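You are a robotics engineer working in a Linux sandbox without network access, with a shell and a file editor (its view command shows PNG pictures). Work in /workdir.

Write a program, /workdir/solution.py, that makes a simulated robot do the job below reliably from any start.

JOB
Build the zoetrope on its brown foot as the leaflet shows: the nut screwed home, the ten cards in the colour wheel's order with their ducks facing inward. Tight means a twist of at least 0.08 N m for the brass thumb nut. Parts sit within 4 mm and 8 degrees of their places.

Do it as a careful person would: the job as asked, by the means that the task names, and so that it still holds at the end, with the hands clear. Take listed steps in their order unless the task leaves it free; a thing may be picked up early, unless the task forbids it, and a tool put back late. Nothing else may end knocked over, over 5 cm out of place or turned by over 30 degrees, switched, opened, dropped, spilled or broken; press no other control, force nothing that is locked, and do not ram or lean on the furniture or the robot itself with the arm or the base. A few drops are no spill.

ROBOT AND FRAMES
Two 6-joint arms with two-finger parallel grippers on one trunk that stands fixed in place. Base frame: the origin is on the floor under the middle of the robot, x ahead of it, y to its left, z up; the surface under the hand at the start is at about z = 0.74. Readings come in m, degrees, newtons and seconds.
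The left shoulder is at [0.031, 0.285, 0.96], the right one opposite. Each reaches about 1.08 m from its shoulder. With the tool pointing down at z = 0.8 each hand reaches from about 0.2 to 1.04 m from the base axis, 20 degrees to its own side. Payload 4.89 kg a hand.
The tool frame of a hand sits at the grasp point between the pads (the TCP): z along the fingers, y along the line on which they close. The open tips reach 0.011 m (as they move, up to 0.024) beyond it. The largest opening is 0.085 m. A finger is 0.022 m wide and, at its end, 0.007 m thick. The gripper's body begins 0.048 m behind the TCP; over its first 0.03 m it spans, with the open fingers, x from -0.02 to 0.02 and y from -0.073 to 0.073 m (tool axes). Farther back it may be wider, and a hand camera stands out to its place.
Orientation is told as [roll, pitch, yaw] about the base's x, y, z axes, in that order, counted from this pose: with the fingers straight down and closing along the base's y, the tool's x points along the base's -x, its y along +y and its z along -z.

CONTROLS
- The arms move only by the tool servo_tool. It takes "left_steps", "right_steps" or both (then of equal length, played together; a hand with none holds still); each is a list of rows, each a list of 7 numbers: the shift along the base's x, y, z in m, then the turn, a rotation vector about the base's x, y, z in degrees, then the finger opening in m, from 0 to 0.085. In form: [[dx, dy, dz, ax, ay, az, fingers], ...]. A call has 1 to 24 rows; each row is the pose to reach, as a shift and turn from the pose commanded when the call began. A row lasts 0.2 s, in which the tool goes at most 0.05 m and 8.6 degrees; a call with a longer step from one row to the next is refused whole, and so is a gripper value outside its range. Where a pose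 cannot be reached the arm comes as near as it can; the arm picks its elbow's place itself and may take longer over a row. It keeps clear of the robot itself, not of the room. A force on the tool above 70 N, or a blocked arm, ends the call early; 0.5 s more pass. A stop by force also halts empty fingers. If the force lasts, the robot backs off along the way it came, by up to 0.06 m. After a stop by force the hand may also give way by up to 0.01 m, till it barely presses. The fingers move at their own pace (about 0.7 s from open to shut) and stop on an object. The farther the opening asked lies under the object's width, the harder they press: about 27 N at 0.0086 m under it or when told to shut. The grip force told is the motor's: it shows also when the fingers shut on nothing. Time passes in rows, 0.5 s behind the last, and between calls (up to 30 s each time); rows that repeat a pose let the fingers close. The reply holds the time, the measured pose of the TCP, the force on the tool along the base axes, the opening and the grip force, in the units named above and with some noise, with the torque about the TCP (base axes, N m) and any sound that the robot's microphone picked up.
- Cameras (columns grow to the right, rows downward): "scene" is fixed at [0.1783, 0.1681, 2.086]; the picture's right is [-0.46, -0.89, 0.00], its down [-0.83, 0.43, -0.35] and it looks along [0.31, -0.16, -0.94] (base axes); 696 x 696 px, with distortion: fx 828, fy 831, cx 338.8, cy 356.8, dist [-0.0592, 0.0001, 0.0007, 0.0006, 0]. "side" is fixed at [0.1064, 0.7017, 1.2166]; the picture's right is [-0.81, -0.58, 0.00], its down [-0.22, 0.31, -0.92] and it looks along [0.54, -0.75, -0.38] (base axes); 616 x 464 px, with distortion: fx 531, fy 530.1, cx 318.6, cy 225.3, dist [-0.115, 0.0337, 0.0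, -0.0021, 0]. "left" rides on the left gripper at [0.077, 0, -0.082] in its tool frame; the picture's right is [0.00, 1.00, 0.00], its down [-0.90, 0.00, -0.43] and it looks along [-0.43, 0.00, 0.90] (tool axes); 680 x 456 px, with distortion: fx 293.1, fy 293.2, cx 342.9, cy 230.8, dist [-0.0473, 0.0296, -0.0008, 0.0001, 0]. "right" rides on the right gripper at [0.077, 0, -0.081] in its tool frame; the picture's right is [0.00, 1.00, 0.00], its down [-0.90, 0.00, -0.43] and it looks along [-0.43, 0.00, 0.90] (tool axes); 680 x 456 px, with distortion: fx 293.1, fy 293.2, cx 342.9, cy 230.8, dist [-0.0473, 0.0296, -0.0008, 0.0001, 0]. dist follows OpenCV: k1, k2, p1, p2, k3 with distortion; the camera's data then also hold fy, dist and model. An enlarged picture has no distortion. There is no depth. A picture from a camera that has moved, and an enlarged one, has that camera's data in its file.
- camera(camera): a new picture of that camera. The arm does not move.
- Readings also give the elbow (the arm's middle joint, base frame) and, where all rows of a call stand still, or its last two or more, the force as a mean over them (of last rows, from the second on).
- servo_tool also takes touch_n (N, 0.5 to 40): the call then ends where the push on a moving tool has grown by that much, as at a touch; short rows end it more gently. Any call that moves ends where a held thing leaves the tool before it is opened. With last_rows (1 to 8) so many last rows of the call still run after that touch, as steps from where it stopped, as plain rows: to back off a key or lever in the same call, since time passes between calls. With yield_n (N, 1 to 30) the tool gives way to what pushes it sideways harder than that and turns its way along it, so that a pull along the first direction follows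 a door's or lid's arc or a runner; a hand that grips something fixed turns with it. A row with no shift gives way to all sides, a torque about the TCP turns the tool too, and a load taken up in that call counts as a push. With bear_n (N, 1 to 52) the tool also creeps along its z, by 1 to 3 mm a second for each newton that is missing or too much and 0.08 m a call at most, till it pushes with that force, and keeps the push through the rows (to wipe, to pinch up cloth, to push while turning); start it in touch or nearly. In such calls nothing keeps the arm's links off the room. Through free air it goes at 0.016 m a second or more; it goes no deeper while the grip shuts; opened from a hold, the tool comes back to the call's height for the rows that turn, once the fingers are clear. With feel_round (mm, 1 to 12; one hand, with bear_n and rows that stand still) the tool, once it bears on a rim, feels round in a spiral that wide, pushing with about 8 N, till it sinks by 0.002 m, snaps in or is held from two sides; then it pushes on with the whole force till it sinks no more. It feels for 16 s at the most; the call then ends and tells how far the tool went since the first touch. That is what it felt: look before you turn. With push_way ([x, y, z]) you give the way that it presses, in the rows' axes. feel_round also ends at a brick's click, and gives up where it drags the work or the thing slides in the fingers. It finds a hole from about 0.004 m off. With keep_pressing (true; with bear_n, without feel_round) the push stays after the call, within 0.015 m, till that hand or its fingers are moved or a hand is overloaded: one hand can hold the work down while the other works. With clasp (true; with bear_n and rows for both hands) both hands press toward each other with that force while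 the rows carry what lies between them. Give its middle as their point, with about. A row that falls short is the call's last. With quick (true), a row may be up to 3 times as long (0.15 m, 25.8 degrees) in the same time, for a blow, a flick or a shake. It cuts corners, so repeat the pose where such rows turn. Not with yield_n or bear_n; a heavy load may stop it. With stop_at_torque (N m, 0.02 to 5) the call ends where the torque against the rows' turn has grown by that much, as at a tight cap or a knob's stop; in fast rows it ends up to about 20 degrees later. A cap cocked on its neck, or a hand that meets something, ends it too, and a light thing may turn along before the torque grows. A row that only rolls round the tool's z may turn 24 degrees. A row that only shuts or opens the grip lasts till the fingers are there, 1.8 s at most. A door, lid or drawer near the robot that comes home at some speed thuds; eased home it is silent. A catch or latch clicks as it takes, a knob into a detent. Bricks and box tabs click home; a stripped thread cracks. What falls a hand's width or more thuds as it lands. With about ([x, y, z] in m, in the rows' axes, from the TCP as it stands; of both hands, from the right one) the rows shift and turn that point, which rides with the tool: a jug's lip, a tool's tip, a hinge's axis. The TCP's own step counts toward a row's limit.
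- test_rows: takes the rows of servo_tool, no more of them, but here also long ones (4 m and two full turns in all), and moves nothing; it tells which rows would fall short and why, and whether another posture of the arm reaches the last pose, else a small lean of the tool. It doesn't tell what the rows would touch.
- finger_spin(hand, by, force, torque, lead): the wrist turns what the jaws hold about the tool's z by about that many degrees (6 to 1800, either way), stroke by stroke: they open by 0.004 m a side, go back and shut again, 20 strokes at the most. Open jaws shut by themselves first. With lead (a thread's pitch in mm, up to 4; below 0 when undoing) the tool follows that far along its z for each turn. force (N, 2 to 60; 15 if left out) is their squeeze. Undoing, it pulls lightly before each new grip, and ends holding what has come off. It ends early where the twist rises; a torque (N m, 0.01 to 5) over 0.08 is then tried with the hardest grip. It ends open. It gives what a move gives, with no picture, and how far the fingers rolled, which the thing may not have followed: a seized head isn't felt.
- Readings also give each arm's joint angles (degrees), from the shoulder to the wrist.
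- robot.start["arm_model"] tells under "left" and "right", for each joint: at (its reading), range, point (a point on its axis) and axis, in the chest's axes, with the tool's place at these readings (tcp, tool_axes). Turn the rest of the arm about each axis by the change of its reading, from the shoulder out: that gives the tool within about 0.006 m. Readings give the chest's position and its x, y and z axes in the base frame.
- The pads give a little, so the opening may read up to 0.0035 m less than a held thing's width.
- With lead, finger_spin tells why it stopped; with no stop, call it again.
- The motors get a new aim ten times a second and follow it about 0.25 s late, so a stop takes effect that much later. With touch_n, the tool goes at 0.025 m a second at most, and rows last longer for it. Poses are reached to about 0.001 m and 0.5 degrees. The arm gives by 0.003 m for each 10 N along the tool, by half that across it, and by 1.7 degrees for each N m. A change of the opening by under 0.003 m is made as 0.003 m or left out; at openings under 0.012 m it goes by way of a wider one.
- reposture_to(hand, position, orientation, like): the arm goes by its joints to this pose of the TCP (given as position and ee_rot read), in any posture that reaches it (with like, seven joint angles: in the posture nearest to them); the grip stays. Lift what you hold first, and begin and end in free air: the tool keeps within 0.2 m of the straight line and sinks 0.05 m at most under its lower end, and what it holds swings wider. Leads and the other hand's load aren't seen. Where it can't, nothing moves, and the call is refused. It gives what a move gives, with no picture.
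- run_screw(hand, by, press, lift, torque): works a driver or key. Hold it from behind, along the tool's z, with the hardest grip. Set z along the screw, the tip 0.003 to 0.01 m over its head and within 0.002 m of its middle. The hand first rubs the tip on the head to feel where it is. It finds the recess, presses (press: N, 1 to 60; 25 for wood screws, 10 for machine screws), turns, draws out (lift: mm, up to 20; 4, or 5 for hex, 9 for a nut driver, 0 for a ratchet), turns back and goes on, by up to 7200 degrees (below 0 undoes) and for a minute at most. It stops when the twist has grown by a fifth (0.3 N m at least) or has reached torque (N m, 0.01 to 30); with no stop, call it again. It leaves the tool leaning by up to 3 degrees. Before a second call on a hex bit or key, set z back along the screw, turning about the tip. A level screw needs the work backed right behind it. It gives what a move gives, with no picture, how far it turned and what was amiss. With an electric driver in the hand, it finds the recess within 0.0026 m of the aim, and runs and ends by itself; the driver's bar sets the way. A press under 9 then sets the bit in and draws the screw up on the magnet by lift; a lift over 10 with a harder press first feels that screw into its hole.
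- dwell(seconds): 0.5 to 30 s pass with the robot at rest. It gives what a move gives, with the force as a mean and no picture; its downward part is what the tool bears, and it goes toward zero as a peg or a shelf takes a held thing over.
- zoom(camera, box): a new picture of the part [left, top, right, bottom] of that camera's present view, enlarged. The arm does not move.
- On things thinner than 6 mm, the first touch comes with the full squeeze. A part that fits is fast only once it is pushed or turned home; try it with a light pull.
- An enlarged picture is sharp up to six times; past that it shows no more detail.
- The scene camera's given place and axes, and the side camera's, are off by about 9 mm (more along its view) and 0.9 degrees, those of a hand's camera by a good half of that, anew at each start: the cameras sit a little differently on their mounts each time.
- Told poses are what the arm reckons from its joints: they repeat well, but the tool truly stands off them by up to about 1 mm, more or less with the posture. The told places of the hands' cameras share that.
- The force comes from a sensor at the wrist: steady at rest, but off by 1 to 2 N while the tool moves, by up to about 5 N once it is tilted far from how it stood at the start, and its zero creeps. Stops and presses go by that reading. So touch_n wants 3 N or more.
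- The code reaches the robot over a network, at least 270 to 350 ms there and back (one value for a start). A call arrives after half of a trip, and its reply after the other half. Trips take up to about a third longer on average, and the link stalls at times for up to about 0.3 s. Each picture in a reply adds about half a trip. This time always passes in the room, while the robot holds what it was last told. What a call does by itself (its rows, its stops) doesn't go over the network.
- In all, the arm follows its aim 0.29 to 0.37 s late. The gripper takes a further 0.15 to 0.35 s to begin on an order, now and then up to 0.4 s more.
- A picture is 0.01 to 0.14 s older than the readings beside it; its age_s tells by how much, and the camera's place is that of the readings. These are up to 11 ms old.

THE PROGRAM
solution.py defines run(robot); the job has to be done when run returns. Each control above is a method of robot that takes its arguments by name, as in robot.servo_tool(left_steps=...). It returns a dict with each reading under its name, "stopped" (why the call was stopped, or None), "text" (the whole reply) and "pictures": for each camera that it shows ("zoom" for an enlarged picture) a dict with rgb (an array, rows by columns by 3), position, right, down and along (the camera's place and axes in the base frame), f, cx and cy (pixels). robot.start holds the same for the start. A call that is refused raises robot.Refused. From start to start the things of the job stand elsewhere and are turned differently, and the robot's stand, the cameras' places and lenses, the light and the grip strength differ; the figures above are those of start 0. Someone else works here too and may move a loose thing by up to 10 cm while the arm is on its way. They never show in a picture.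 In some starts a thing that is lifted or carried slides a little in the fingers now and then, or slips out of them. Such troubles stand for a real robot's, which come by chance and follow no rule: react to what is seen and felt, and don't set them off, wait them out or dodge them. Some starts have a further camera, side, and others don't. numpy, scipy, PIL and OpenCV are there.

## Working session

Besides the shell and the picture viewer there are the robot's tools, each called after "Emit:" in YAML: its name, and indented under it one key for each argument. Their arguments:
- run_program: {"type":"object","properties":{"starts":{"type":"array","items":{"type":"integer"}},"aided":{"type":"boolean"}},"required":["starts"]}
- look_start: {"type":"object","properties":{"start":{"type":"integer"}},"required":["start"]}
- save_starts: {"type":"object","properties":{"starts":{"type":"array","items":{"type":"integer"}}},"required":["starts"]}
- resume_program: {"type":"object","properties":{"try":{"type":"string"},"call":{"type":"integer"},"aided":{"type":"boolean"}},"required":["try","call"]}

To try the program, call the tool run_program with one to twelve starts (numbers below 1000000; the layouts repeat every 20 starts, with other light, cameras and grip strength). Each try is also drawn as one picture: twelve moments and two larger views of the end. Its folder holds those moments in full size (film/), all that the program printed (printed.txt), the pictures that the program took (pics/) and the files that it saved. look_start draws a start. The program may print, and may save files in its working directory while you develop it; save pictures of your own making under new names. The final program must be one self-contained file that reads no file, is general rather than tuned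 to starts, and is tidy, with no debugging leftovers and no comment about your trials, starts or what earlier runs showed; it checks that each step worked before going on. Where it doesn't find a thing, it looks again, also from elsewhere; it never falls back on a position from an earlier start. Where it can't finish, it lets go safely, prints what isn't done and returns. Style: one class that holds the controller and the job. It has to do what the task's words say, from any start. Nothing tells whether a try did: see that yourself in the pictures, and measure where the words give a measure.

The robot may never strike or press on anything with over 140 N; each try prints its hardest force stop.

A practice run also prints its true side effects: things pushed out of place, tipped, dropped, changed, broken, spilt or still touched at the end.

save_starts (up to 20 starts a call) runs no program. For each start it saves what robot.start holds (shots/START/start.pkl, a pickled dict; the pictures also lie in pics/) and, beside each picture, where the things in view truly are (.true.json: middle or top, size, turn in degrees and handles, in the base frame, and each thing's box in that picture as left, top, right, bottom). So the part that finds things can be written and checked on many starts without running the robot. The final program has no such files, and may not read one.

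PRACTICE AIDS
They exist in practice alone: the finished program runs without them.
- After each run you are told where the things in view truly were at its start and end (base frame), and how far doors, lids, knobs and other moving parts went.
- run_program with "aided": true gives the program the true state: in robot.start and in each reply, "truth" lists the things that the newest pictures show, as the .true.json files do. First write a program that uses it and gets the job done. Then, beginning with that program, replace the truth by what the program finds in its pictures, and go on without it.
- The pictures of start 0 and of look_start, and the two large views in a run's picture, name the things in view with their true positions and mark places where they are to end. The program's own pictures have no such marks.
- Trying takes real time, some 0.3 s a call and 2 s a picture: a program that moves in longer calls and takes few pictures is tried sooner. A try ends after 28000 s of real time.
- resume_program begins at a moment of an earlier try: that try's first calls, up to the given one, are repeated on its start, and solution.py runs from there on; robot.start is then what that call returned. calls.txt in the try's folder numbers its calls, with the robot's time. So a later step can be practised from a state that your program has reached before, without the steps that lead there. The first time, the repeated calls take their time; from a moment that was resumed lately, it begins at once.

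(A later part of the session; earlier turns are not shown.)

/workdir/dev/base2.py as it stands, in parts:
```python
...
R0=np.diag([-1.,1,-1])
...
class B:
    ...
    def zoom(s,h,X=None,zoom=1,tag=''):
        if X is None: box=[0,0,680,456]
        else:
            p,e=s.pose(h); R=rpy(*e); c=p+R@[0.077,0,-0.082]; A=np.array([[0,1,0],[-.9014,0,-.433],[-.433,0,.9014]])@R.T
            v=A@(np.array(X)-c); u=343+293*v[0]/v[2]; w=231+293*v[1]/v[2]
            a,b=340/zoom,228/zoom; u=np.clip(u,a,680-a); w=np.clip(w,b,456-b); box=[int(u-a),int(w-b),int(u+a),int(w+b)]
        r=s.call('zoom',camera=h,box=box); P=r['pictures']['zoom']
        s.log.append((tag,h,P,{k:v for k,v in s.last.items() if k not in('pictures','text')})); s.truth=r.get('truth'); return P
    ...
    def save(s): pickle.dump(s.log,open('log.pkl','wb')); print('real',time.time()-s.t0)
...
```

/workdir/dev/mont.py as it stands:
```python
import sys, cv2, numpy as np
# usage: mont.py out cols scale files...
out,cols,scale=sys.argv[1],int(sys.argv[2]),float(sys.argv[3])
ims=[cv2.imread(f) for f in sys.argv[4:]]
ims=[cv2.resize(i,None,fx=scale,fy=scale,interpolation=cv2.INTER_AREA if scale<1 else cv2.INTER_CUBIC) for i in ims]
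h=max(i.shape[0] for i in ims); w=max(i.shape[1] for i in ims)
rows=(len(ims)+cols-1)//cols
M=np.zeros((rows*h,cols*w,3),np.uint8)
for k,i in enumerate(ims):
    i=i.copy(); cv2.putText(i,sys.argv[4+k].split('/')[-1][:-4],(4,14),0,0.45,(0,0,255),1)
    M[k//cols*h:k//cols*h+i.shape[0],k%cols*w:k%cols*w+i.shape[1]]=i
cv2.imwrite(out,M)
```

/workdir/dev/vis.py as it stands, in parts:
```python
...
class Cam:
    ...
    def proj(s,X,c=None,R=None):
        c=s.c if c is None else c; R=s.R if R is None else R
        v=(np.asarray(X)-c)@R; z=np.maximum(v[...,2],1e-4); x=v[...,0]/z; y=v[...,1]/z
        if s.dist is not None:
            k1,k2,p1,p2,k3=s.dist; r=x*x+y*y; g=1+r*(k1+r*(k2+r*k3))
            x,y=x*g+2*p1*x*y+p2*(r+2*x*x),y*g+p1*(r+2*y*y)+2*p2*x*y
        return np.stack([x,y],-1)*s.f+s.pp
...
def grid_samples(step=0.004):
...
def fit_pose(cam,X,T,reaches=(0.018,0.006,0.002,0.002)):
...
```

View /workdir/dev/m.jpg

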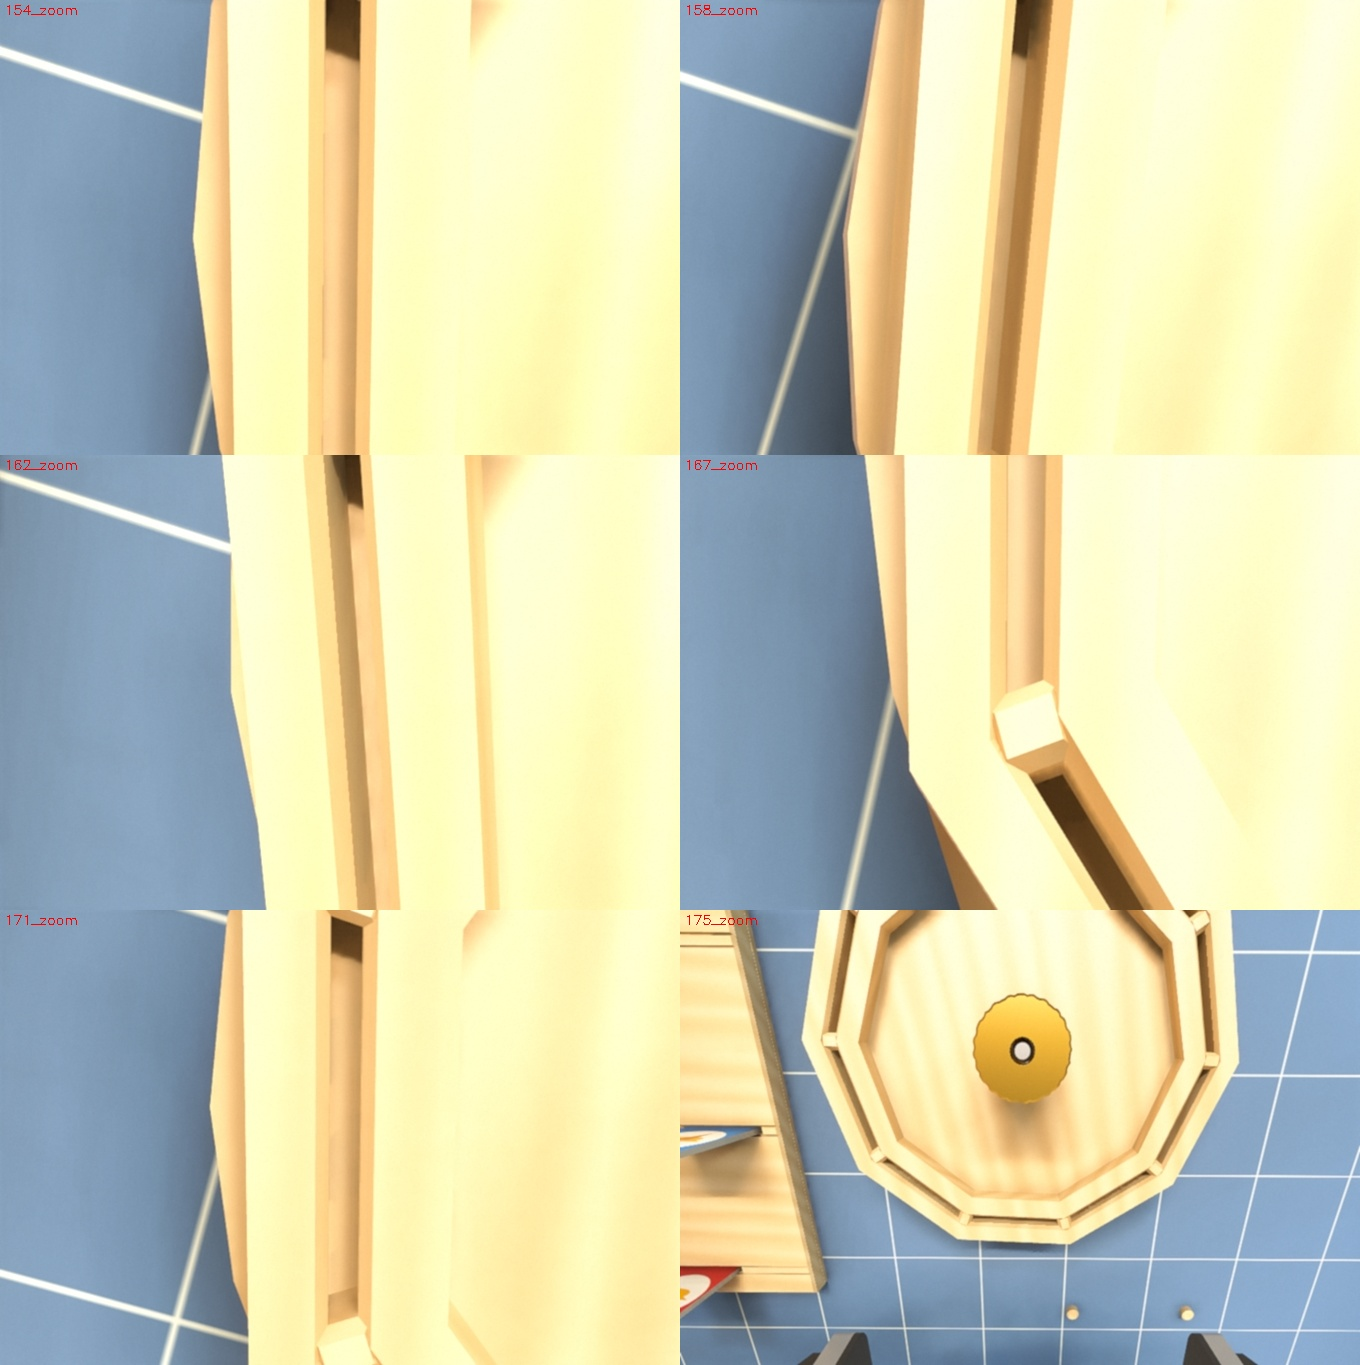

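```bash
cd /workdir/dev; cat > t12.py <<'E'
from vis import *
import pickle, warnings; warnings.simplefilter('ignore')
from base2 import rpy
L=pickle.load(open('../runs/009_start0/log.pkl','rb'))
G,T=grid_samples()
G=G+[0.68,-0.015,0.756]
cams=[]
for i in range(0,len(L),2):
    c=Cam(L[i][2],-0.5); r=fit_pose(c,G,T); z=Cam(L[i+1][2],-0.5)
    dR=c.R@c.R0.T; z.R=dR@z.R0; z.c=c.c+dR@(z.c0-c.c0); cams.append((c,z)); print(i,r,c.c)
pickle.dump(cams,open('cams9.pkl','wb'))
th=-74; C=np.array([0.62,-0.0157,0.811])
u=np.array([np.cos(np.radians(th)),np.sin(np.radians(th)),0]); t=np.array([-u[1],u[0],0])
out=[]
for k in range(5):
    z=cams[k][1]
    r=np.arange(0.052,0.084,0.00005); s=np.arange(-0.028,0.028,0.00005)
    X=C+r[None,:,None]*u+s[:,None,None]*t
    uv=z.proj(X).astype(np.float32); im=cv2.remap(z.rgb,uv[...,0],uv[...,1],cv2.INTER_LINEAR)
    p=im[540:580].astype(float).mean(0)[:,2] if k!=3 else im[900:920].astype(float).mean(0)[:,2]
    g=np.gradient(cv2.GaussianBlur(p[None],(0,0),1.5)[0])
    print(k,'cam r,t,z',((z.c-C)@u*1000).round(1),((z.c-C)@t*1000).round(1),((z.c-C)[2]*1000).round(1),[(round(r[j]*1000,2),round(g[j],1)) for j in range(1,len(g)-1) if abs(g[j])>0.8 and abs(g[j])>=abs(g[j-1]) and abs(g[j])>abs(g[j+1])])
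    for m in range(-25,26,5): cv2.line(im,(0,int((m/1000+0.028)/0.00005)),(30,int((m/1000+0.028)/0.00005)),(255,0,0),1)
    out.append(im)
save('m.jpg',np.hstack([out[0],out[3],out[4]]))
E
python t12.py | sed 's/np.float64//g'
```

```text
0 (644, (0.053291612379752544), array([0.0134, 0.0092, 0.0077])) [ 0.6383 -0.079   0.9676]
2 (597, (0.04397389520660863), array([0.0145, 0.0077, 0.0091])) [ 0.6467 -0.1082  0.968 ]
4 (697, (0.053146348850876005), array([0.0125, 0.0088, 0.0067])) [ 0.6304 -0.0504  0.9679]
6 (695, (0.05020812230213041), array([0.0127, 0.0075, 0.0058])) [ 0.6773 -0.068   0.9679]
8 (595, (0.0693003611736357), array([0.0168, 0.0123, 0.0113])) [ 0.6002 -0.0905  0.9678]
10 (763, (0.08628175500886393), array([0.0227, 0.0149, 0.0128])) [ 0.6199 -0.0155  0.9831]
12 (733, (0.08431484020464683), array([0.0252, 0.0185, 0.0142])) [ 0.6218 -0.0132  0.9835]
14 (1063, (0.12446756339242841), array([0.0407, 0.0253, 0.0173])) [ 0.6199 -0.016   1.062 ]
0 cam r,t,z 65.9 0.2 156.6 [((63.65), (-12.7)), ((64.9), (-6.7)), ((65.3), (1.1)), ((65.7), (1.5)), ((66.35), (1.9)), ((67.55), (-1.9)), ((69.0), (8.9)), ((75.35), (-15.1)), ((76.35), (1.8)), ((78.15), (1.6)), ((78.4), (-8.4)), ((78.7), (1.6))]
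1 cam r,t,z 96.3 0.2 157.0 [((63.65), (-13.8)), ((65.25), (-11.1)), ((66.9), (6.2)), ((67.3), (0.8)), ((67.75), (1.1)), ((68.15), (6.0)), ((69.0), (9.1)), ((75.35), (-19.5)), ((77.05), (1.0)), ((77.55), (1.4)), ((78.25), (2.0)), ((79.35), (1.0)), ((80.4), (-11.0)), ((80.75), (-7.3)), ((81.05), (1.0)), ((81.8), (4.1)), ((82.5), (-3.4))]
2 cam r,t,z 36.2 0.4 156.9 [((54.35), (-1.1)), ((55.0), (-5.8)), ((55.65), (-1.4)), ((56.3), (10.1)), ((63.65), (-11.6)), ((64.55), (1.5)), ((65.75), (-11.2)), ((66.7), (0.8)), ((67.4), (8.3)), ((69.0), (7.7)), ((75.35), (-6.1)), ((76.25), (1.9)), ((76.5), (-5.2)), ((76.7), (1.8))]
3 cam r,t,z 66.1 40.6 156.9 [((56.4), (2.1)), ((63.75), (-15.3)), ((64.35), (0.9)), ((65.0), (-4.7)), ((66.05), (2.4)), ((67.75), (-5.1)), ((67.95), (2.0)), ((69.1), (10.2)), ((75.45), (-16.7)), ((76.05), (1.6)), ((76.6), (2.2)), ((76.85), (-9.2)), ((77.1), (1.5)), ((78.9), (0.9)), ((81.9), (0.9))]
4 cam r,t,z 66.4 -39.6 156.8 [((63.7), (-10.6)), ((64.95), (-7.1)), ((65.35), (0.9)), ((66.25), (2.2)), ((67.85), (1.0)), ((69.05), (6.3)), ((75.4), (-15.4)), ((75.9), (0.9)), ((76.8), (1.8)), ((77.9), (1.0)), ((78.2), (-9.9)), ((78.5), (1.6))]
```

View /workdir/dev/m.jpg

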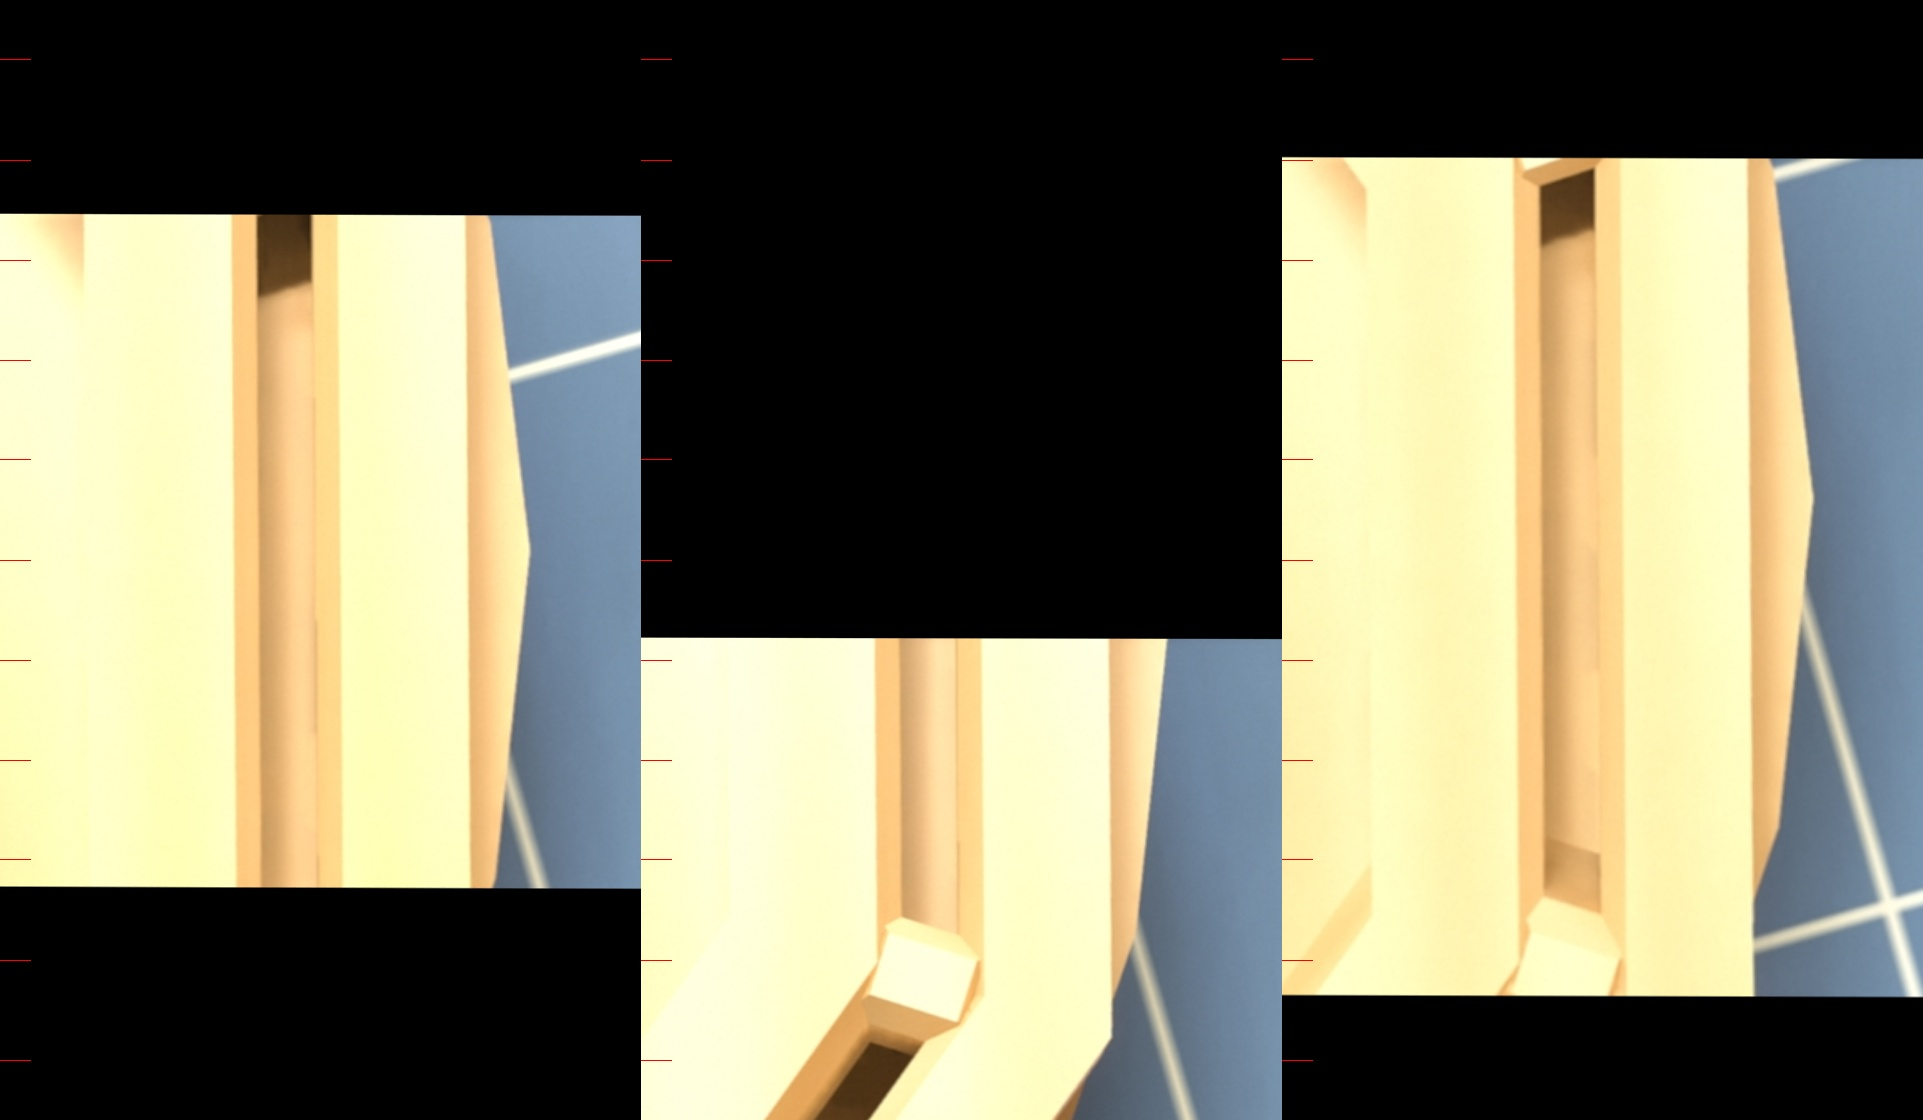

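```bash
cd /workdir; df -h . | tail -1; cat runs/009_start0/pics/153_zoom.json; echo; python - <<'E'
import pickle,json,glob,numpy as np
S=pickle.load(open('shots/3/start.pkl','rb'))
print({k:v for k,v in S.items() if k not in('pictures','text','arm_model')})
for k,P in S['pictures'].items(): print(k,{a:b for a,b in P.items() if a!='rgb'})
for s in range(20):
    T={}
    for f in glob.glob(f'shots/{s}/pics/*.true.json'):
        for t in json.load(open(f))['things']: T[t['name']]=t
    c=np.array(T['zoetrope foot']['centre'][:2])+[0.06,0]
    print(s,c.round(3),*[f"{n.split()[-1]} {tuple(((np.array(T[n]['centre'][:2])-c)*1000).round().astype(int).tolist())} {T[n]['tilt'] or ''}" for n in('bearing bead','thick washer','brass thumb nut','drum disc','drum band') if n in T])
E
```

```text
/dev/vda        252G  1.9G   80G   3% /
{"position": [0.6373, -0.0789, 0.9662], "right": [-0.2752, 0.9614, -0.0001], "down": [0.8668, 0.2482, 0.4325], "along": [0.4158, 0.1189, -0.9016], "f": 287.6, "cx": 342.6, "cy": 230.0, "age_s": 0.107}
{'stopped': None, 'time_s': 0.0, 'left_position': [0.5392, 0.1534, 1.0477], 'left_ee_rot': [0.0, -0.1, -0.1], 'left_wrist_force': [0.0, 0.0, 0.0], 'left_ft_torque': [0.0, 0.0, 0.0], 'left_grip_width': 0.0852, 'left_finger_force': 0.0, 'left_joint angles': [14.9, 6.8, 0.0, 96.9, 103.8, 90.0, 14.9], 'left_elbow': [0.1071, 0.3997, 1.3819], 'right_position': [0.6214, -0.2918, 1.0074], 'right_ee_rot': [0.0, -0.1, 0.0], 'right_wrist_force': [0.0, 0.0, 0.0], 'right_ft_torque': [0.0, 0.0, 0.0], 'right_grip_width': 0.0852, 'right_finger_force': 0.1, 'right_joint angles': [-0.6, 12.0, 0.0, 96.7, 108.8, 90.0, -0.6], 'right_elbow': [0.1489, -0.414, 1.3759], 'chest position': [0.0001, 0.0, 0.9601], 'chest axes': [[1.0, 0.0, 0.0], [0.0, 1.0, 0.0], [0.0, 0.0, 1.0]]}
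scene {'position': array([0.5294, 0.1895, 1.807 ]), 'right': array([-0.8219, -0.5696,  0.    ]), 'down': array([-0.5434,  0.784 , -0.3001]), 'along': array([ 0.171 , -0.2467, -0.9539]), 'f': 623.5, 'cx': 338.8, 'cy': 356.8, 'fy': 625.8, 'dist': array([-0.0592,  0.0001,  0.0007,  0.0006,  0.    ]), 'model': 'radial', 'age_s': 0.031}
right {'position': array([ 0.5443, -0.2926,  1.0884]), 'right': array([-1.5e-03,  1.0e+00,  6.0e-04]), 'down': array([0.902 , 0.0011, 0.4319]), 'along': array([ 0.4319,  0.0011, -0.902 ]), 'f': 293.1, 'cx': 342.9, 'cy': 230.8, 'fy': 293.2, 'dist': array([-0.0473,  0.0296, -0.0008,  0.0001,  0.    ]), 'model': 'radial', 'age_s': 0.02}
left {'position': array([0.4617, 0.1536, 1.1297]), 'right': array([-5.e-04,  1.e+00, -3.e-04]), 'down': array([9.013e-01, 6.000e-04, 4.331e-01]), 'along': array([ 4.331e-01, -1.000e-04, -9.013e-01]), 'f': 293.1, 'cx': 342.9, 'cy': 230.8, 'fy': 293.2, 'dist': array([-0.0473,  0.0296, -0.0008,  0.0001,  0.    ]), 'model': 'radial', 'age_s': 0.037}
side {'position': array([0.209 , 1.1451, 1.1646]), 'right': array([-0.9051, -0.4252,  0.    ]), 'down': array([-0.086 ,  0.1831, -0.9793]), 'along': array([ 0.4164, -0.8864, -0.2023]), 'f': 569.8, 'cx': 318.6, 'cy': 225.3, 'fy': 568.8, 'dist': array([-0.115 ,  0.0337,  0.    , -0.0021,  0.    ]), 'model': 'radial', 'age_s': 0.032}
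0 [ 0.68  -0.015] bead (50, -25)  washer (106, -186)  nut (144, 3)  disc (-156, 188)  band (111, 346) 
1 [0.68  0.035] bead (158, 169)  washer (130, 28)  nut (151, 107)  disc (-115, 181)  band (137, 311) 
2 [0.68  0.035] bead (-21, 87)  washer (141, 10)  nut (144, -130)  disc (-70, 195)  band (150, 337) 11
3 [ 0.78  -0.015] bead (131, 124)  washer (101, -202)  nut (61, 75)  disc (-70, 195)  band (178, 328) 11
4 [0.78  0.085] bead (89, 147)  washer (153, -120)  nut (147, 74)  disc (-113, 202)  band (111, 332) 
5 [ 0.78  -0.115] bead (58, 97)  washer (143, 115)  nut (151, 31)  disc (-103, 181)  band (148, 342) 11
6 [ 0.73  -0.065] bead (-9, -85)  washer (100, -112)  nut (113, 135)  disc (-153, 174)  band (80, 300) 
7 [0.63  0.035] bead (62, 65)  washer (30, -63)  nut (46, 147)  disc (-108, 209)  band (146, 333) 12
8 [0.68  0.035] bead (18, 119)  washer (137, -68)  nut (30, 191)  disc (-176, 178) 11 band (80, 300) 
9 [ 0.68  -0.065] bead (37, 78)  washer (118, -113)  nut (120, 156)  disc (-70, 195)  band (80, 300) 
10 [ 0.78  -0.065] bead (145, 142)  washer (155, -177)  nut (154, 77)  disc (-126, 176)  band (120, 321) 
11 [ 0.78  -0.015] bead (80, -129)  washer (56, 17)  nut (127, -209)  disc (-116, 187)  band (148, 324) 
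12 [0.68  0.035] bead (162, -91)  washer (51, -70)  nut (41, 129)  disc (-124, 197)  band (80, 300) 
13 [ 0.68  -0.015] bead (31, -85)  washer (156, 127)  nut (92, -119)  disc (-140, 194)  band (151, 307) 
14 [ 0.63  -0.015] bead (49, -31)  washer (33, 89)  nut (135, -212)  disc (-125, 209)  band (135, 343) 11
15 [ 0.68  -0.015] bead (135, -200)  washer (-15, -84)  nut (120, 188)  disc (-70, 195)  band (173, 326) 11
16 [ 0.68  -0.065] bead (157, 1)  washer (64, -76)  nut (142, 123)  disc (-170, 196) 12 band (107, 333) 
17 [ 0.73  -0.015] bead (25, 5)  washer (132, -87)  nut (152, -146)  disc (-70, 195)  band (80, 300) 
18 [ 0.83  -0.065] bead (121, 139)  washer (70, 146)  nut (85, -75)  disc (-173, 198) 11 band (150, 326) Traceback (most recent call last):
  File "<stdin>", line 9, in <module>
KeyError: 'zoetrope foot'
```

```bash
cd /workdir; python dev/mont.py dev/m.jpg 4 0.55 $(for s in 1 2 4 8 10 13 16 18; do ls shots/$s/pics/*left.png shots/$s/pics/*right.png; done)
```

```text
(no output)
```

View /workdir/dev/m.jpg

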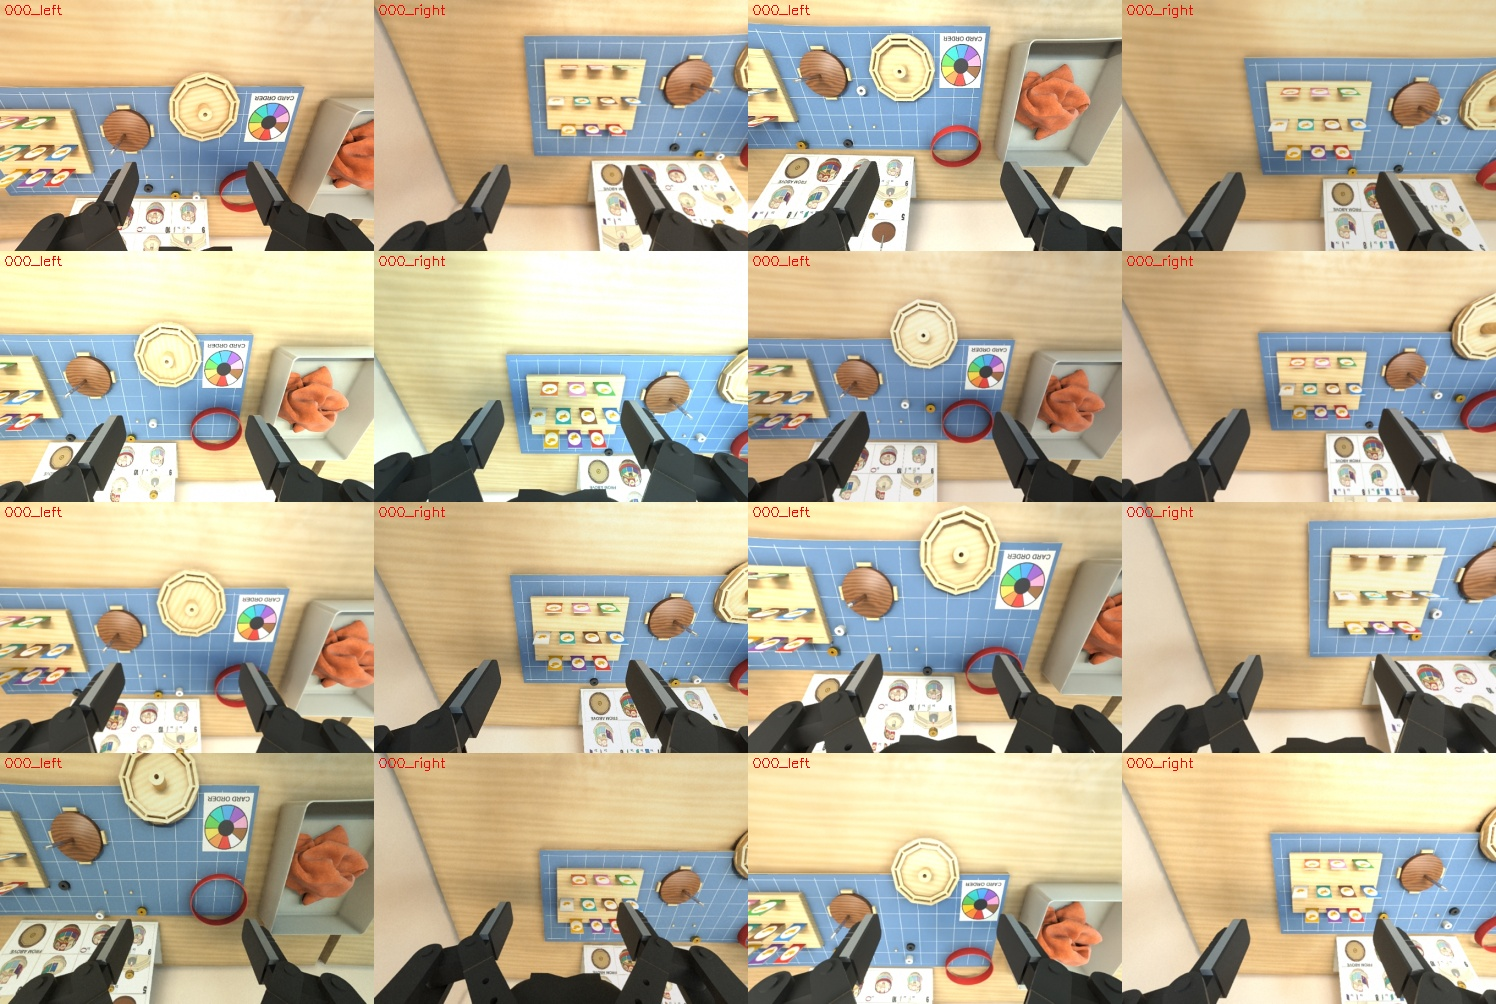

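```bash
mkdir -p /workdir/dev/src; cd /workdir/dev; cat > src/a_head.py <<'E'
"""Builds the zoetrope: bead, disc, washer, nut, ten cards and band, in the leaflet's order.

All places are in the board's frame: origin at the middle of the mat's top, x toward the
leaflet, y toward the colour wheel. The mat's printed grid gives each hand camera's pose in
that frame, and every part is measured where it lies and again in the hand.
"""
from types import SimpleNamespace

import cv2
import numpy as np
from scipy.optimize import least_squares, linear_sum_assignment
from scipy.spatial.transform import Rotation

HANDS = ("left", "right")
SIDE = {"left": 1.0, "right": -1.0}
DOWN = np.diag([-1.0, 1.0, -1.0])
UP = np.array([0.0, 0.0, 1.0])
WIDE = 0.085

# The kit, in metres.
BOARD_THICKNESS = 0.016
MAT = np.array([0.164, 0.399])
CELL = np.array([0.049697, 0.049875])


# ---------------------------------------------------------------- geometry

def pose(position=(0, 0, 0), rotation=np.eye(3)):
    matrix = np.eye(4)
    matrix[:3, :3] = rotation
    matrix[:3, 3] = position
    return matrix


def turn(yaw=0.0, roll=0.0, pitch=0.0):
    return Rotation.from_euler("xyz", [roll, pitch, yaw], degrees=True).as_matrix()


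def tool_pose(position, yaw=0.0, roll=0.0, pitch=0.0):
    return pose(position, turn(yaw, roll, pitch) @ DOWN)


def tool_angles(tool):
    """Yaw, roll and pitch of a tool pose."""
    roll, pitch, yaw = Rotation.from_matrix(tool[:3, :3] @ DOWN).as_euler("xyz", degrees=True)
    return np.array([yaw, roll, pitch])


def motion(six):
    """The pose for a shift and a rotation vector."""
    return pose(six[:3], Rotation.from_rotvec(six[3:6]).as_matrix())


def six_of(matrix):
    return np.r_[matrix[:3, 3], Rotation.from_matrix(matrix[:3, :3]).as_rotvec()]


def shifted(matrix, shift):
    return pose(shift) @ matrix


def apply(matrix, points):
    return np.asarray(points) @ matrix[:3, :3].T + matrix[:3, 3]


def inverse(matrix):
    return pose(-matrix[:3, :3].T @ matrix[:3, 3], matrix[:3, :3].T)


def heading(degrees):
    angle = np.radians(degrees)
    return np.stack([np.cos(angle), np.sin(angle), np.zeros_like(angle)], -1)


def bearing(vector):
    return np.degrees(np.arctan2(vector[1], vector[0]))


def wrap(degrees, period=360.0):
    return (degrees + period / 2) % period - period / 2


def tilt_of(matrix):
    return np.degrees(np.arccos(np.clip(matrix[2, 2], -1, 1)))


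def segment(start, end, step):
    """An outline, as rows of point and tangent, along a straight line."""
    start, end = np.asarray(start, float), np.asarray(end, float)
    length = np.linalg.norm(end - start)
    count = max(2, int(round(length / step)))
    points = start + (np.arange(count)[:, None] + 0.5) / count * (end - start)
    return np.hstack([points, np.tile((end - start) / length, (count, 1))])


def circle(radius, height, count=72):
    angles = np.arange(count) * 360.0 / count
    return np.hstack([radius * heading(angles) + height * UP, heading(angles + 90)])


def grid_outline():
    """The mat's printed lines, without their crossings."""
    xs, ys = np.arange(-3, 4) * CELL[0], (np.arange(16) - 7.5) * CELL[1]
    lines = [segment((x, a + 0.004, 0), (x, b - 0.004, 0), 0.006) for x in xs for a, b in zip(ys, ys[1:])]
    lines += [segment((a + 0.004, y, 0), (b - 0.004, y, 0), 0.006) for y in ys for a, b in zip(xs, xs[1:])]
    return np.vstack(lines)


# ---------------------------------------------------------------- pictures

def make_view(picture):
    """A picture with its camera's pose as the robot tells it."""
    u, _, v = np.linalg.svd(np.array([picture["right"], picture["down"], picture["along"]]).T)
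    told = pose(picture["position"], u @ v)
    return SimpleNamespace(rgb=np.asarray(picture["rgb"], np.float32), told=told, pose=told, f=picture["f"],
                           centre=np.array([picture["cx"], picture["cy"]]) - 0.5, hidden=None)


def project(view, points):
    local = (np.asarray(points) - view.pose[:3, 3]) @ view.pose[:3, :3]
    return local[..., :2] / np.maximum(local[..., 2:], 1e-4) * view.f + view.centre


def sample(image, pixels, outside=np.nan):
    flat = np.clip(pixels, -9, 9999).astype(np.float32).reshape(-1, pixels.shape[-2], 2)
    values = cv2.remap(image, flat, None, cv2.INTER_LINEAR, borderValue=[outside] * 4)
    return values.reshape(pixels.shape[:-1] + image.shape[2:])


def in_sight(view, pixels):
    """Whether these pixels lie in the picture and clear of the camera's own gripper."""
    hidden = view.hidden if view.hidden is not None else np.zeros(view.rgb.shape[:2], np.float32)
    return sample(hidden, pixels, 1.0) < 0.01


def plane_points(middle, half, step):
    """A level raster of points round a middle."""
    xs, ys = (np.arange(-round(h / step), round(h / step) + 1) * step for h in half)
    return np.stack([*np.meshgrid(xs, ys, indexing="ij"), np.zeros((len(xs), len(ys)))], -1) + middle


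def blueness(rgb):
    return (rgb[..., 2] - rgb[..., 0]) / (rgb[..., 2] + rgb[..., 0] + 20)


def find_lines(profile, offsets, scale):
    """Where a thin bright line on blue crosses each profile, and whether one does."""
    flank = np.maximum(3.0, 0.0016 * scale)[:, None]
    left, middle, right = profile(offsets - flank), profile(offsets), profile(offsets + flank)
    on_mat = (blueness(left) > 0.07) & (blueness(right) > 0.07) & (np.abs(left - right).max(-1) < 25)
    strength = np.nan_to_num(np.where(on_mat, middle[..., 0] - np.maximum(left[..., 0], right[..., 0]), 0))
    found = offsets[np.arange(len(offsets)), strength.argmax(1)]
    for _ in range(2):
        near = found[:, None] + np.linspace(-1, 1, 15) * flank
        red = np.nan_to_num(profile(near)[..., 0])
        red -= np.maximum(red[:, :1], red[:, -1:])
        red = np.clip(red - 0.15 * red.max(1, keepdims=True), 0, None) + 1e-6
        found = (red * near).sum(1) / red.sum(1)
    return found, strength.max(1) > 10


def match_outline(view, outline, placement, reach, finder):
    """Pairs outline points with image features that lie within reach, across the outline."""
    points = apply(placement, outline[:, :3])
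    pixels = project(view, points)
    seen = in_sight(view, pixels[None])[0]
    outline, points, pixels = outline[seen], points[seen], pixels[seen]
    if not len(points):
        return None
    along = project(view, points + 1e-4 * outline[:, 3:6] @ placement[:3, :3].T) - pixels
    along /= np.linalg.norm(along, axis=1, keepdims=True) + 1e-12
    across = along[:, ::-1] * [-1, 1]
    scale = view.f / ((points - view.pose[:3, 3]) @ view.pose[:3, 2])

    def profile(offsets):
        line = pixels[:, None] + offsets[..., None] * across[:, None]
        return sum(sample(view.rgb, line + k * along[:, None]) for k in (-1.5, 0, 1.5)) / 3

    span = np.maximum(reach * scale, 2.0)
    found, good = finder(profile, span[:, None] * np.linspace(-1, 1, 41), scale)
    return SimpleNamespace(view=view, points=outline[good, :3], across=across[good], scale=scale[good],
                           pixels=(pixels + found[:, None] * across)[good], looked=len(points))


def fit_outline(views, outline, guess, slack, reaches, finder):
    """Refines a thing's pose so that its outline meets the pictures.

    slack holds the expected errors of the guess along and about its own axes (m, degrees).
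    Returns the pose, how many points agree with it, and their share of those in sight.
    """
    slack = np.r_[slack[:3], np.radians(slack[3:])]
    change = np.zeros(6)
    for reach in reaches:
        placement = guess @ motion(change * slack)
        matches = [match_outline(view, outline(view, placement) if callable(outline) else outline,
                                 placement, reach, finder) for view in views]
        matches = [m for m in matches if m is not None]
        if sum(len(m.points) for m in matches) < 12:
            return guess, 0, 0.0
        noise = np.concatenate([np.maximum(0.3, 0.15 * reach * m.scale) for m in matches])

        def misses(trial):
            there = guess @ motion(trial * slack)
            return np.concatenate([((project(m.view, apply(there, m.points)) - m.pixels) * m.across).sum(1)
                                   for m in matches]) / noise

        for _ in range(6):
            error = misses(change)
            slopes = np.stack([(misses(change + 1e-3 * axis) - error) / 1e-3 for axis in np.eye(6)], 1)
            weighted = slopes.T * (0.25 / (1 + error ** 2) ** 1.5)
            change = change - np.linalg.solve(weighted @ slopes + np.eye(6), weighted @ error + change)
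    agree = int((np.abs(misses(change)) < 2).sum())
    return guess @ motion(change * slack), agree, agree / sum(m.looked for m in matches)
E
cat > src/b_robot.py <<'E'


# ---------------------------------------------------------------- the gripper's shape

def tip_reach(opening):
    """How far the fingertips reach beyond the tool point."""
    return float(np.interp(opening, [0.025, 0.04, 0.055, 0.07, 0.085], [0.0245, 0.0233, 0.0208, 0.017, 0.0112]))


def finger_boxes(opening):
    """Boxes round the fingers and their links: lower and upper corner in the tool's frame."""
    tip, inner = tip_reach(opening), opening / 2
    one_side = [((-0.011, inner, tip - 0.040), (0.011, inner + 0.008, tip)),
                ((-0.011, inner, tip - 0.040), (0.011, inner + 0.015, tip - 0.008)),
                ((-0.018, inner, tip - 0.055), (0.018, inner + 0.024, tip - 0.032)),
                ((-0.020, 0.0, -0.080), (0.020, 0.5 * inner + 0.052, tip - 0.052))]
    return [np.array(box) * [1, side, 1] for box in one_side for side in (-1, 1)]


def box_corners(box):
    return np.array([[x, y, z] for x in box[:, 0] for y in box[:, 1] for z in box[:, 2]])


class Zoetrope:
    """The controller of both arms and the job."""

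    def __init__(self, robot):
        self.robot = robot
        self.state = robot.start
        self.grid = grid_outline()
        self.opening = {hand: WIDE for hand in HANDS}
        self.told_mount = {hand: inverse(self.told_tool(hand)) @ make_view(robot.start["pictures"][hand]).told
                           for hand in HANDS}
        self.mount = dict(self.told_mount)
        self.board = {}
        self.survey = []

    # ------------------------------------------------------------ moving

    def told_tool(self, hand):
        roll, pitch, yaw = self.state[hand + "_ee_rot"]
        return tool_pose(self.state[hand + "_position"], yaw, roll, pitch)

    def tool(self, hand):
        return inverse(self.board[hand]) @ self.told_tool(hand)

    def play(self, hand, path, **options):
        """Runs the tool through poses of the board's frame; returns why it stopped early, if it did."""
        origin = self.told_tool(hand)
        path = [self.board[hand] @ place for place in path]
        for first in range(0, len(path), 24):
            rows = [[*(place[:3, 3] - origin[:3, 3]),
                     *Rotation.from_matrix(place[:3, :3] @ origin[:3, :3].T).as_rotvec(degrees=True),
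                     self.opening[hand]] for place in path[first:first + 24]]
            self.state = self.robot.servo_tool(**{hand + "_steps": np.array(rows).tolist()}, **options)
            if self.state["stopped"]:
                return self.state["stopped"]
            origin = path[first:first + 24][-1]
        return None

    def move(self, hand, *goals, step=0.04, settle=1, **options):
        """Goes to each goal in a straight line, turning the wrist the way that keeps within its range."""
        path, here = [], self.tool(hand)
        for goal in goals:
            start, end = (np.r_[place[:3, 3], tool_angles(place)] for place in (here, goal))
            way = end - start
            count = int(max(1, np.ceil(np.linalg.norm(way[:3]) / step), np.ceil(np.linalg.norm(way[3:]) / 7.5)))
            path += [tool_pose(row[:3], *row[3:]) for row in np.linspace(start, end, count + 1)[1:]]
            here = goal
        return self.play(hand, path + path[-1:] * settle, **options)

    def spare_reach(self, hand, tool):
        """How much farther from its shoulder the arm could put this tool pose."""
        told = self.board[hand] @ tool
        wrist = told[:3, 3] - 0.242 * told[:3, 2] - [0.06, 0.42 * SIDE[hand], 0.96]
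        level = np.sqrt(max(wrist[0] ** 2 + wrist[1] ** 2 - 0.134 ** 2, 0))
        return 0.817 - np.hypot(level - 0.1, wrist[2])

    def within_reach(self, hand, tool):
        """The same pose, drawn toward the shoulder as far as it needs."""
        shoulder = apply(inverse(self.board[hand]), [0.06, 0.42 * SIDE[hand], 0])
        inward = (shoulder - tool[:3, 3]) * [1, 1, 0]
        while self.spare_reach(hand, tool) < 0.015:
            tool = shifted(tool, 0.005 * inward / np.linalg.norm(inward))
        return tool

    def park(self, hand):
        here = self.tool(hand)
        self.move(hand, shifted(here, UP * max(0, 0.2 - here[2, 3])),
                  tool_pose([-0.1, 0.3 * SIDE[hand], 0.23]), settle=0)

    # ------------------------------------------------------------ looking

    def snap(self, hand, box=(0, 0, 680, 456)):
        """A picture from a hand's camera, with its pose in the board's frame."""
        view = make_view(self.robot.zoom(camera=hand, box=[int(edge) for edge in box])["pictures"]["zoom"])
        view.tool = inverse(self.board[hand]) @ view.told @ inverse(self.told_mount[hand])
        view.pose = view.tool @ self.mount[hand]
        view.hidden = np.zeros(view.rgb.shape[:2], np.float32)
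        for box in finger_boxes(self.state[hand + "_grip_width"]):
            corners = np.clip(project(view, apply(view.tool, box_corners(box))), -9999, 9999)
            cv2.fillConvexPoly(view.hidden, cv2.convexHull(corners.astype(np.int32)), 1.0)
        return view

    def register(self, hand, view, reaches=(0.004, 0.002, 0.001)):
        """Corrects a view's pose, and with it the board's place for this arm, by the mat's grid."""
        slack = reaches[0] * np.array([1, 1, 1, 100, 100, 100])
        change, agree, _ = fit_outline([view], self.grid, np.eye(4), slack, reaches, find_lines)
        if agree < 100:
            return False
        view.pose, view.tool = inverse(change) @ view.pose, inverse(change) @ view.tool
        self.board[hand] = self.board[hand] @ change
        return True

    def look(self, hand):
        view = self.snap(hand)
        self.register(hand, view)
        return view

    def close_up(self, hand, view, point, half):
        """An enlarged picture of what lies within half of a point of the view just taken."""
        size = np.clip(half * view.f / ((point - view.pose[:3, 3]) @ view.pose[:3, 2]) / 228, 1 / 6, 1)
        size = size * np.array([340, 228])
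        middle = np.clip(project(view, point), size, [680, 456] - size)
        return self.snap(hand, [*(middle - size), *(middle + size)])

    # ------------------------------------------------------------ board and cameras

    def rough_board(self, views):
        """The pose of the mat-sized rectangle that holds the most blue."""
        step, best = 0.005, (-np.inf, None)
        flat = plane_points(np.zeros(3), (0.65, 0.85), step)
        for yaw in range(-44, 45, 2):
            frame = pose([0.7, 0, 0.74 + BOARD_THICKNESS], turn(yaw))
            points = apply(frame, flat)
            blue = sum(np.nan_to_num((blueness(sample(view.rgb, project(view, points))) > 0.1) * 1.0)
                       for view in views)
            score = cv2.blur(blue, tuple(int(2 * half / step) | 1 for half in MAT[::-1]))
            if score.max() > best[0]:
                best = score.max(), frame @ pose(flat.reshape(-1, 3)[score.argmax()])
        return best[1]

    def lock_on_grid(self, hand, view):
        """Finds the grid from a rough guess, and the right cell of it by the mat's rim."""
        fits = [fit_outline([view], self.grid, pose([x, y, 0]), [0.02, 0.02, 0.01, 1, 1, 3],
                            (0.02, 0.012, 0.006, 0.002), find_lines)
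                for x in (0, -0.017, 0.017) for y in (0, -0.017, 0.017)]
        change, agree, _ = max(fits, key=lambda fit: fit[1])
        if agree < 150:
            return False
        flat = plane_points(np.zeros(3), MAT + 0.1, 0.005)
        pixels = project(view, apply(change, flat))
        blue = (blueness(sample(view.rgb, pixels, 0.0)) > 0.1) - 0.1
        blue *= in_sight(view, pixels)
        cells = [CELL * (i, j) for i in (0, -1, 1) for j in (0, -1, 1, -2, 2)]
        cell = max(cells, key=lambda shift: blue[(np.abs(flat[..., :2] - shift) < MAT).all(-1)].sum())
        change = change @ pose([*cell, 0])
        view.pose, view.tool = inverse(change) @ view.pose, inverse(change) @ view.tool
        self.board[hand] = self.board[hand] @ change
        return self.register(hand, view)

    def calibrate(self, hand):
        """Finds the board, and how the camera truly sits on the hand, from views with the wrist turned."""
        side = SIDE[hand]
        for x, y in ((-0.02, 0.2), (-0.08, 0.15), (0.02, 0.25)):
            self.move(hand, self.within_reach(hand, tool_pose([x, y * side, 0.27])))
            views = [self.snap(hand)]
            if self.lock_on_grid(hand, views[0]):
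                break
        else:
            raise RuntimeError("the mat's grid was not found")
        self.survey.append(views[0])
        views = []
        middle = self.within_reach(hand, tool_pose([-0.03, 0.09 * side, 0.2]))[:3, 3]
        for angles in ((0, 0, 0), (0, 22, 0), (0, -22, 0), (100 * side, 0, 0), (-100 * side, 0, 0)):
            self.move(hand, tool_pose(middle, *angles), settle=2)
            view = self.snap(hand)
            if self.register(hand, view, (0.018, 0.01, 0.004, 0.002, 0.001)):
                views.append(view)
                if len(views) > 2:
                    self.solve_mount(hand, views)
        if len(views) < 4:
            raise RuntimeError(f"the {hand} camera could not be calibrated")
        self.survey += views

    def solve_mount(self, hand, views):
        tools = [view.told @ inverse(self.told_mount[hand]) for view in views]
        board = self.board[hand]

        def misses(change):
            mount, frame = self.told_mount[hand] @ motion(change[:6]), board @ motion(change[6:])
            errors = [six_of(inverse(frame @ view.pose) @ tool @ mount) for tool, view in zip(tools, views)]
            return np.r_[(np.array(errors) / np.repeat([0.0003, 0.001], 3)).ravel(), change[:6] / 0.01]

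        fit = least_squares(misses, np.zeros(12), x_scale=0.001, loss="soft_l1")
        self.mount[hand] = self.told_mount[hand] @ motion(fit.x[:6])
        self.board[hand] = board @ motion(fit.x[6:])
        self.residual = fit.fun

    def set_up(self):
        pictures = self.robot.start["pictures"]
        board = self.rough_board([make_view(pictures[name]) for name in ("left", "right", "scene")])
        self.board = {hand: board for hand in HANDS}
        self.park("right")
        for hand in HANDS:
            self.calibrate(hand)
            self.park(hand)
E
cat > harness.py <<'E'
import pickle, time, os, glob, json, numpy as np, cv2
class Rec:
    """records replies; optionally replays the first n of an earlier log, then goes live"""
    def __init__(s,robot=None,replay=None,n=None,out='log.pkl'):
        s.r=robot; s.log=[]; s.out=out; s.k=0; s.t0=time.time()
        s.old=pickle.load(open(replay,'rb')) if replay else None
        s.n=n if n is not None else (len(s.old)-1 if s.old else 0)
        s.start=s.unpack(s.old[0][2]) if s.old else robot.start
        s.log.append(s.old[0] if s.old else ('start',{},s.pack(s.start))); s.truth={}; s.note(s.start)
        s.Refused=robot.Refused if robot is not None else type('Refused',(Exception,),{})
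    def note(s,r):
        s.now=r.get('truth') or []
        for t in s.now: s.truth[t['name']]=t
    def pack(s,r):
        r=dict(r); r['pictures']={k:{**P,'rgb':cv2.imencode('.png',np.ascontiguousarray(P['rgb']),[cv2.IMWRITE_PNG_COMPRESSION,1])[1]} for k,P in (r.get('pictures') or {}).items()}; return r
    @staticmethod
    def unpack(r):
        r=dict(r); r['pictures']={k:{**P,'rgb':cv2.imdecode(P['rgb'],1)} for k,P in r['pictures'].items()}; return r
    def __getattr__(s,name):
        if name.startswith('__'): raise AttributeError(name)
        def f(**k):
            s.k+=1
            if s.old and s.k<=s.n:
                e=s.old[s.k]
                if e[0]!=name: raise EOFError(f'replay diverged at {s.k}: {e[0]} recorded, {name} asked')
                s.log.append(e); r=s.unpack(e[2])
            elif s.r is None: raise EOFError('end of log')
            else:
                r=getattr(s.r,name)(**k); s.log.append((name,k,s.pack(r)))
            s.note(r); return r
        return f
    def save(s):
        pickle.dump(s.log,open(s.out,'wb')); print('real %.0f calls %d'%(time.time()-s.t0,s.k))
E
cat > build.sh <<'E'
#!/bin/bash
cd /workdir/dev; cat src/*.py > sol.py
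E
chmod +x build.sh; ./build.sh
cat > t13.py <<'E'
import pickle,time,glob,json
from sol import *
np.set_printoptions(precision=4,suppress=True,linewidth=170)
for s in range(20):
    S=pickle.load(open(f'../shots/{s}/start.pkl','rb')); z=Zoetrope(SimpleNamespace(start=S))
    T={t['name']:t for f in glob.glob(f'../shots/{s}/pics/*.true.json') for t in json.load(open(f))['things']}
    c=np.array(T['zoetrope foot']['centre'][:2])+[0.06,0] if 'zoetrope foot' in T else np.zeros(2)
    t=time.time(); b=z.rough_board([make_view(S['pictures'][n]) for n in ('left','right','scene')]); t1=time.time()-t
    o=[]
    for h in HANDS:
        z.board[h]=b; v=make_view(S['pictures'][h]); v.pose=inverse(b)@v.told; v.tool=v.pose
        ok=z.lock_on_grid(h,v); o+=[ok,((z.board[h][:2,3]-c)*1000).round(0)]
    print(s,(b[:2,3]-c)*1000,round(bearing(b[:3,0])),*o,'%.1f %.1f'%(t1,time.time()-t-t1))
E
python t13.py
```

```text
0 [  0. -10.] 0 True [ 5. -4.] True [4. 0.] 0.6 1.4
1 [5. 5.] 0 True [9. 2.] True [9. 6.] 0.6 1.4
2 [  0. -10.] 0 True [2. 3.] True [ 0. -2.] 0.6 1.3
3 [-0.  0.] 0 True [ 4. -4.] True [-2. -0.] 0.5 1.3
4 [-5.  0.] 0 True [ 1. -5.] True [-6. -3.] 0.5 1.2
5 [ -0. -10.] 0 True [ 6. -7.] True [ 5. -3.] 0.5 1.4
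6 [-10. -20.] 0 True [ 5. -2.] True [ 8. -2.] 0.6 1.3
7 [5. 0.] 0 True [ 2. -3.] True [ 6. -2.] 0.6 1.0
8 [0. 0.] 0 True [-0. -7.] True [-8.  4.] 0.6 1.3
9 [5. 5.] 0 True [7. 6.] True [10.  4.] 0.5 1.5
10 [-0.  0.] 0 True [ 7. -5.] True [-1.  0.] 0.6 1.3
11 [5. 0.] 0 True [ 3. -2.] True [10. -2.] 0.5 1.3
12 [ 6.0561 -4.4948] -2 True [-14.  -1.] True [ 0. -2.] 0.6 1.1
13 [-14.2807  -6.2093] 2 True [-0.  1.] True [-0.  4.] 0.5 1.1
14 [ 5. -5.] 0 True [ 1. -4.] True [0. 0.] 0.5 1.2
15 [5. 0.] 0 True [7. 3.] True [ 7. -2.] 0.5 1.2
16 [  5. -10.] 0 True [13. -2.] True [6. 3.] 0.5 1.1
17 [0. 0.] 0 True [2. 4.] True [ 2. -0.] 0.5 1.3
18 [5. 0.] 0 True [7. 2.] True [-0.  3.] 0.5 1.2
19 [730. -80.] 0 True [730. -67.] True [738. -70.] 0.5 1.2
```

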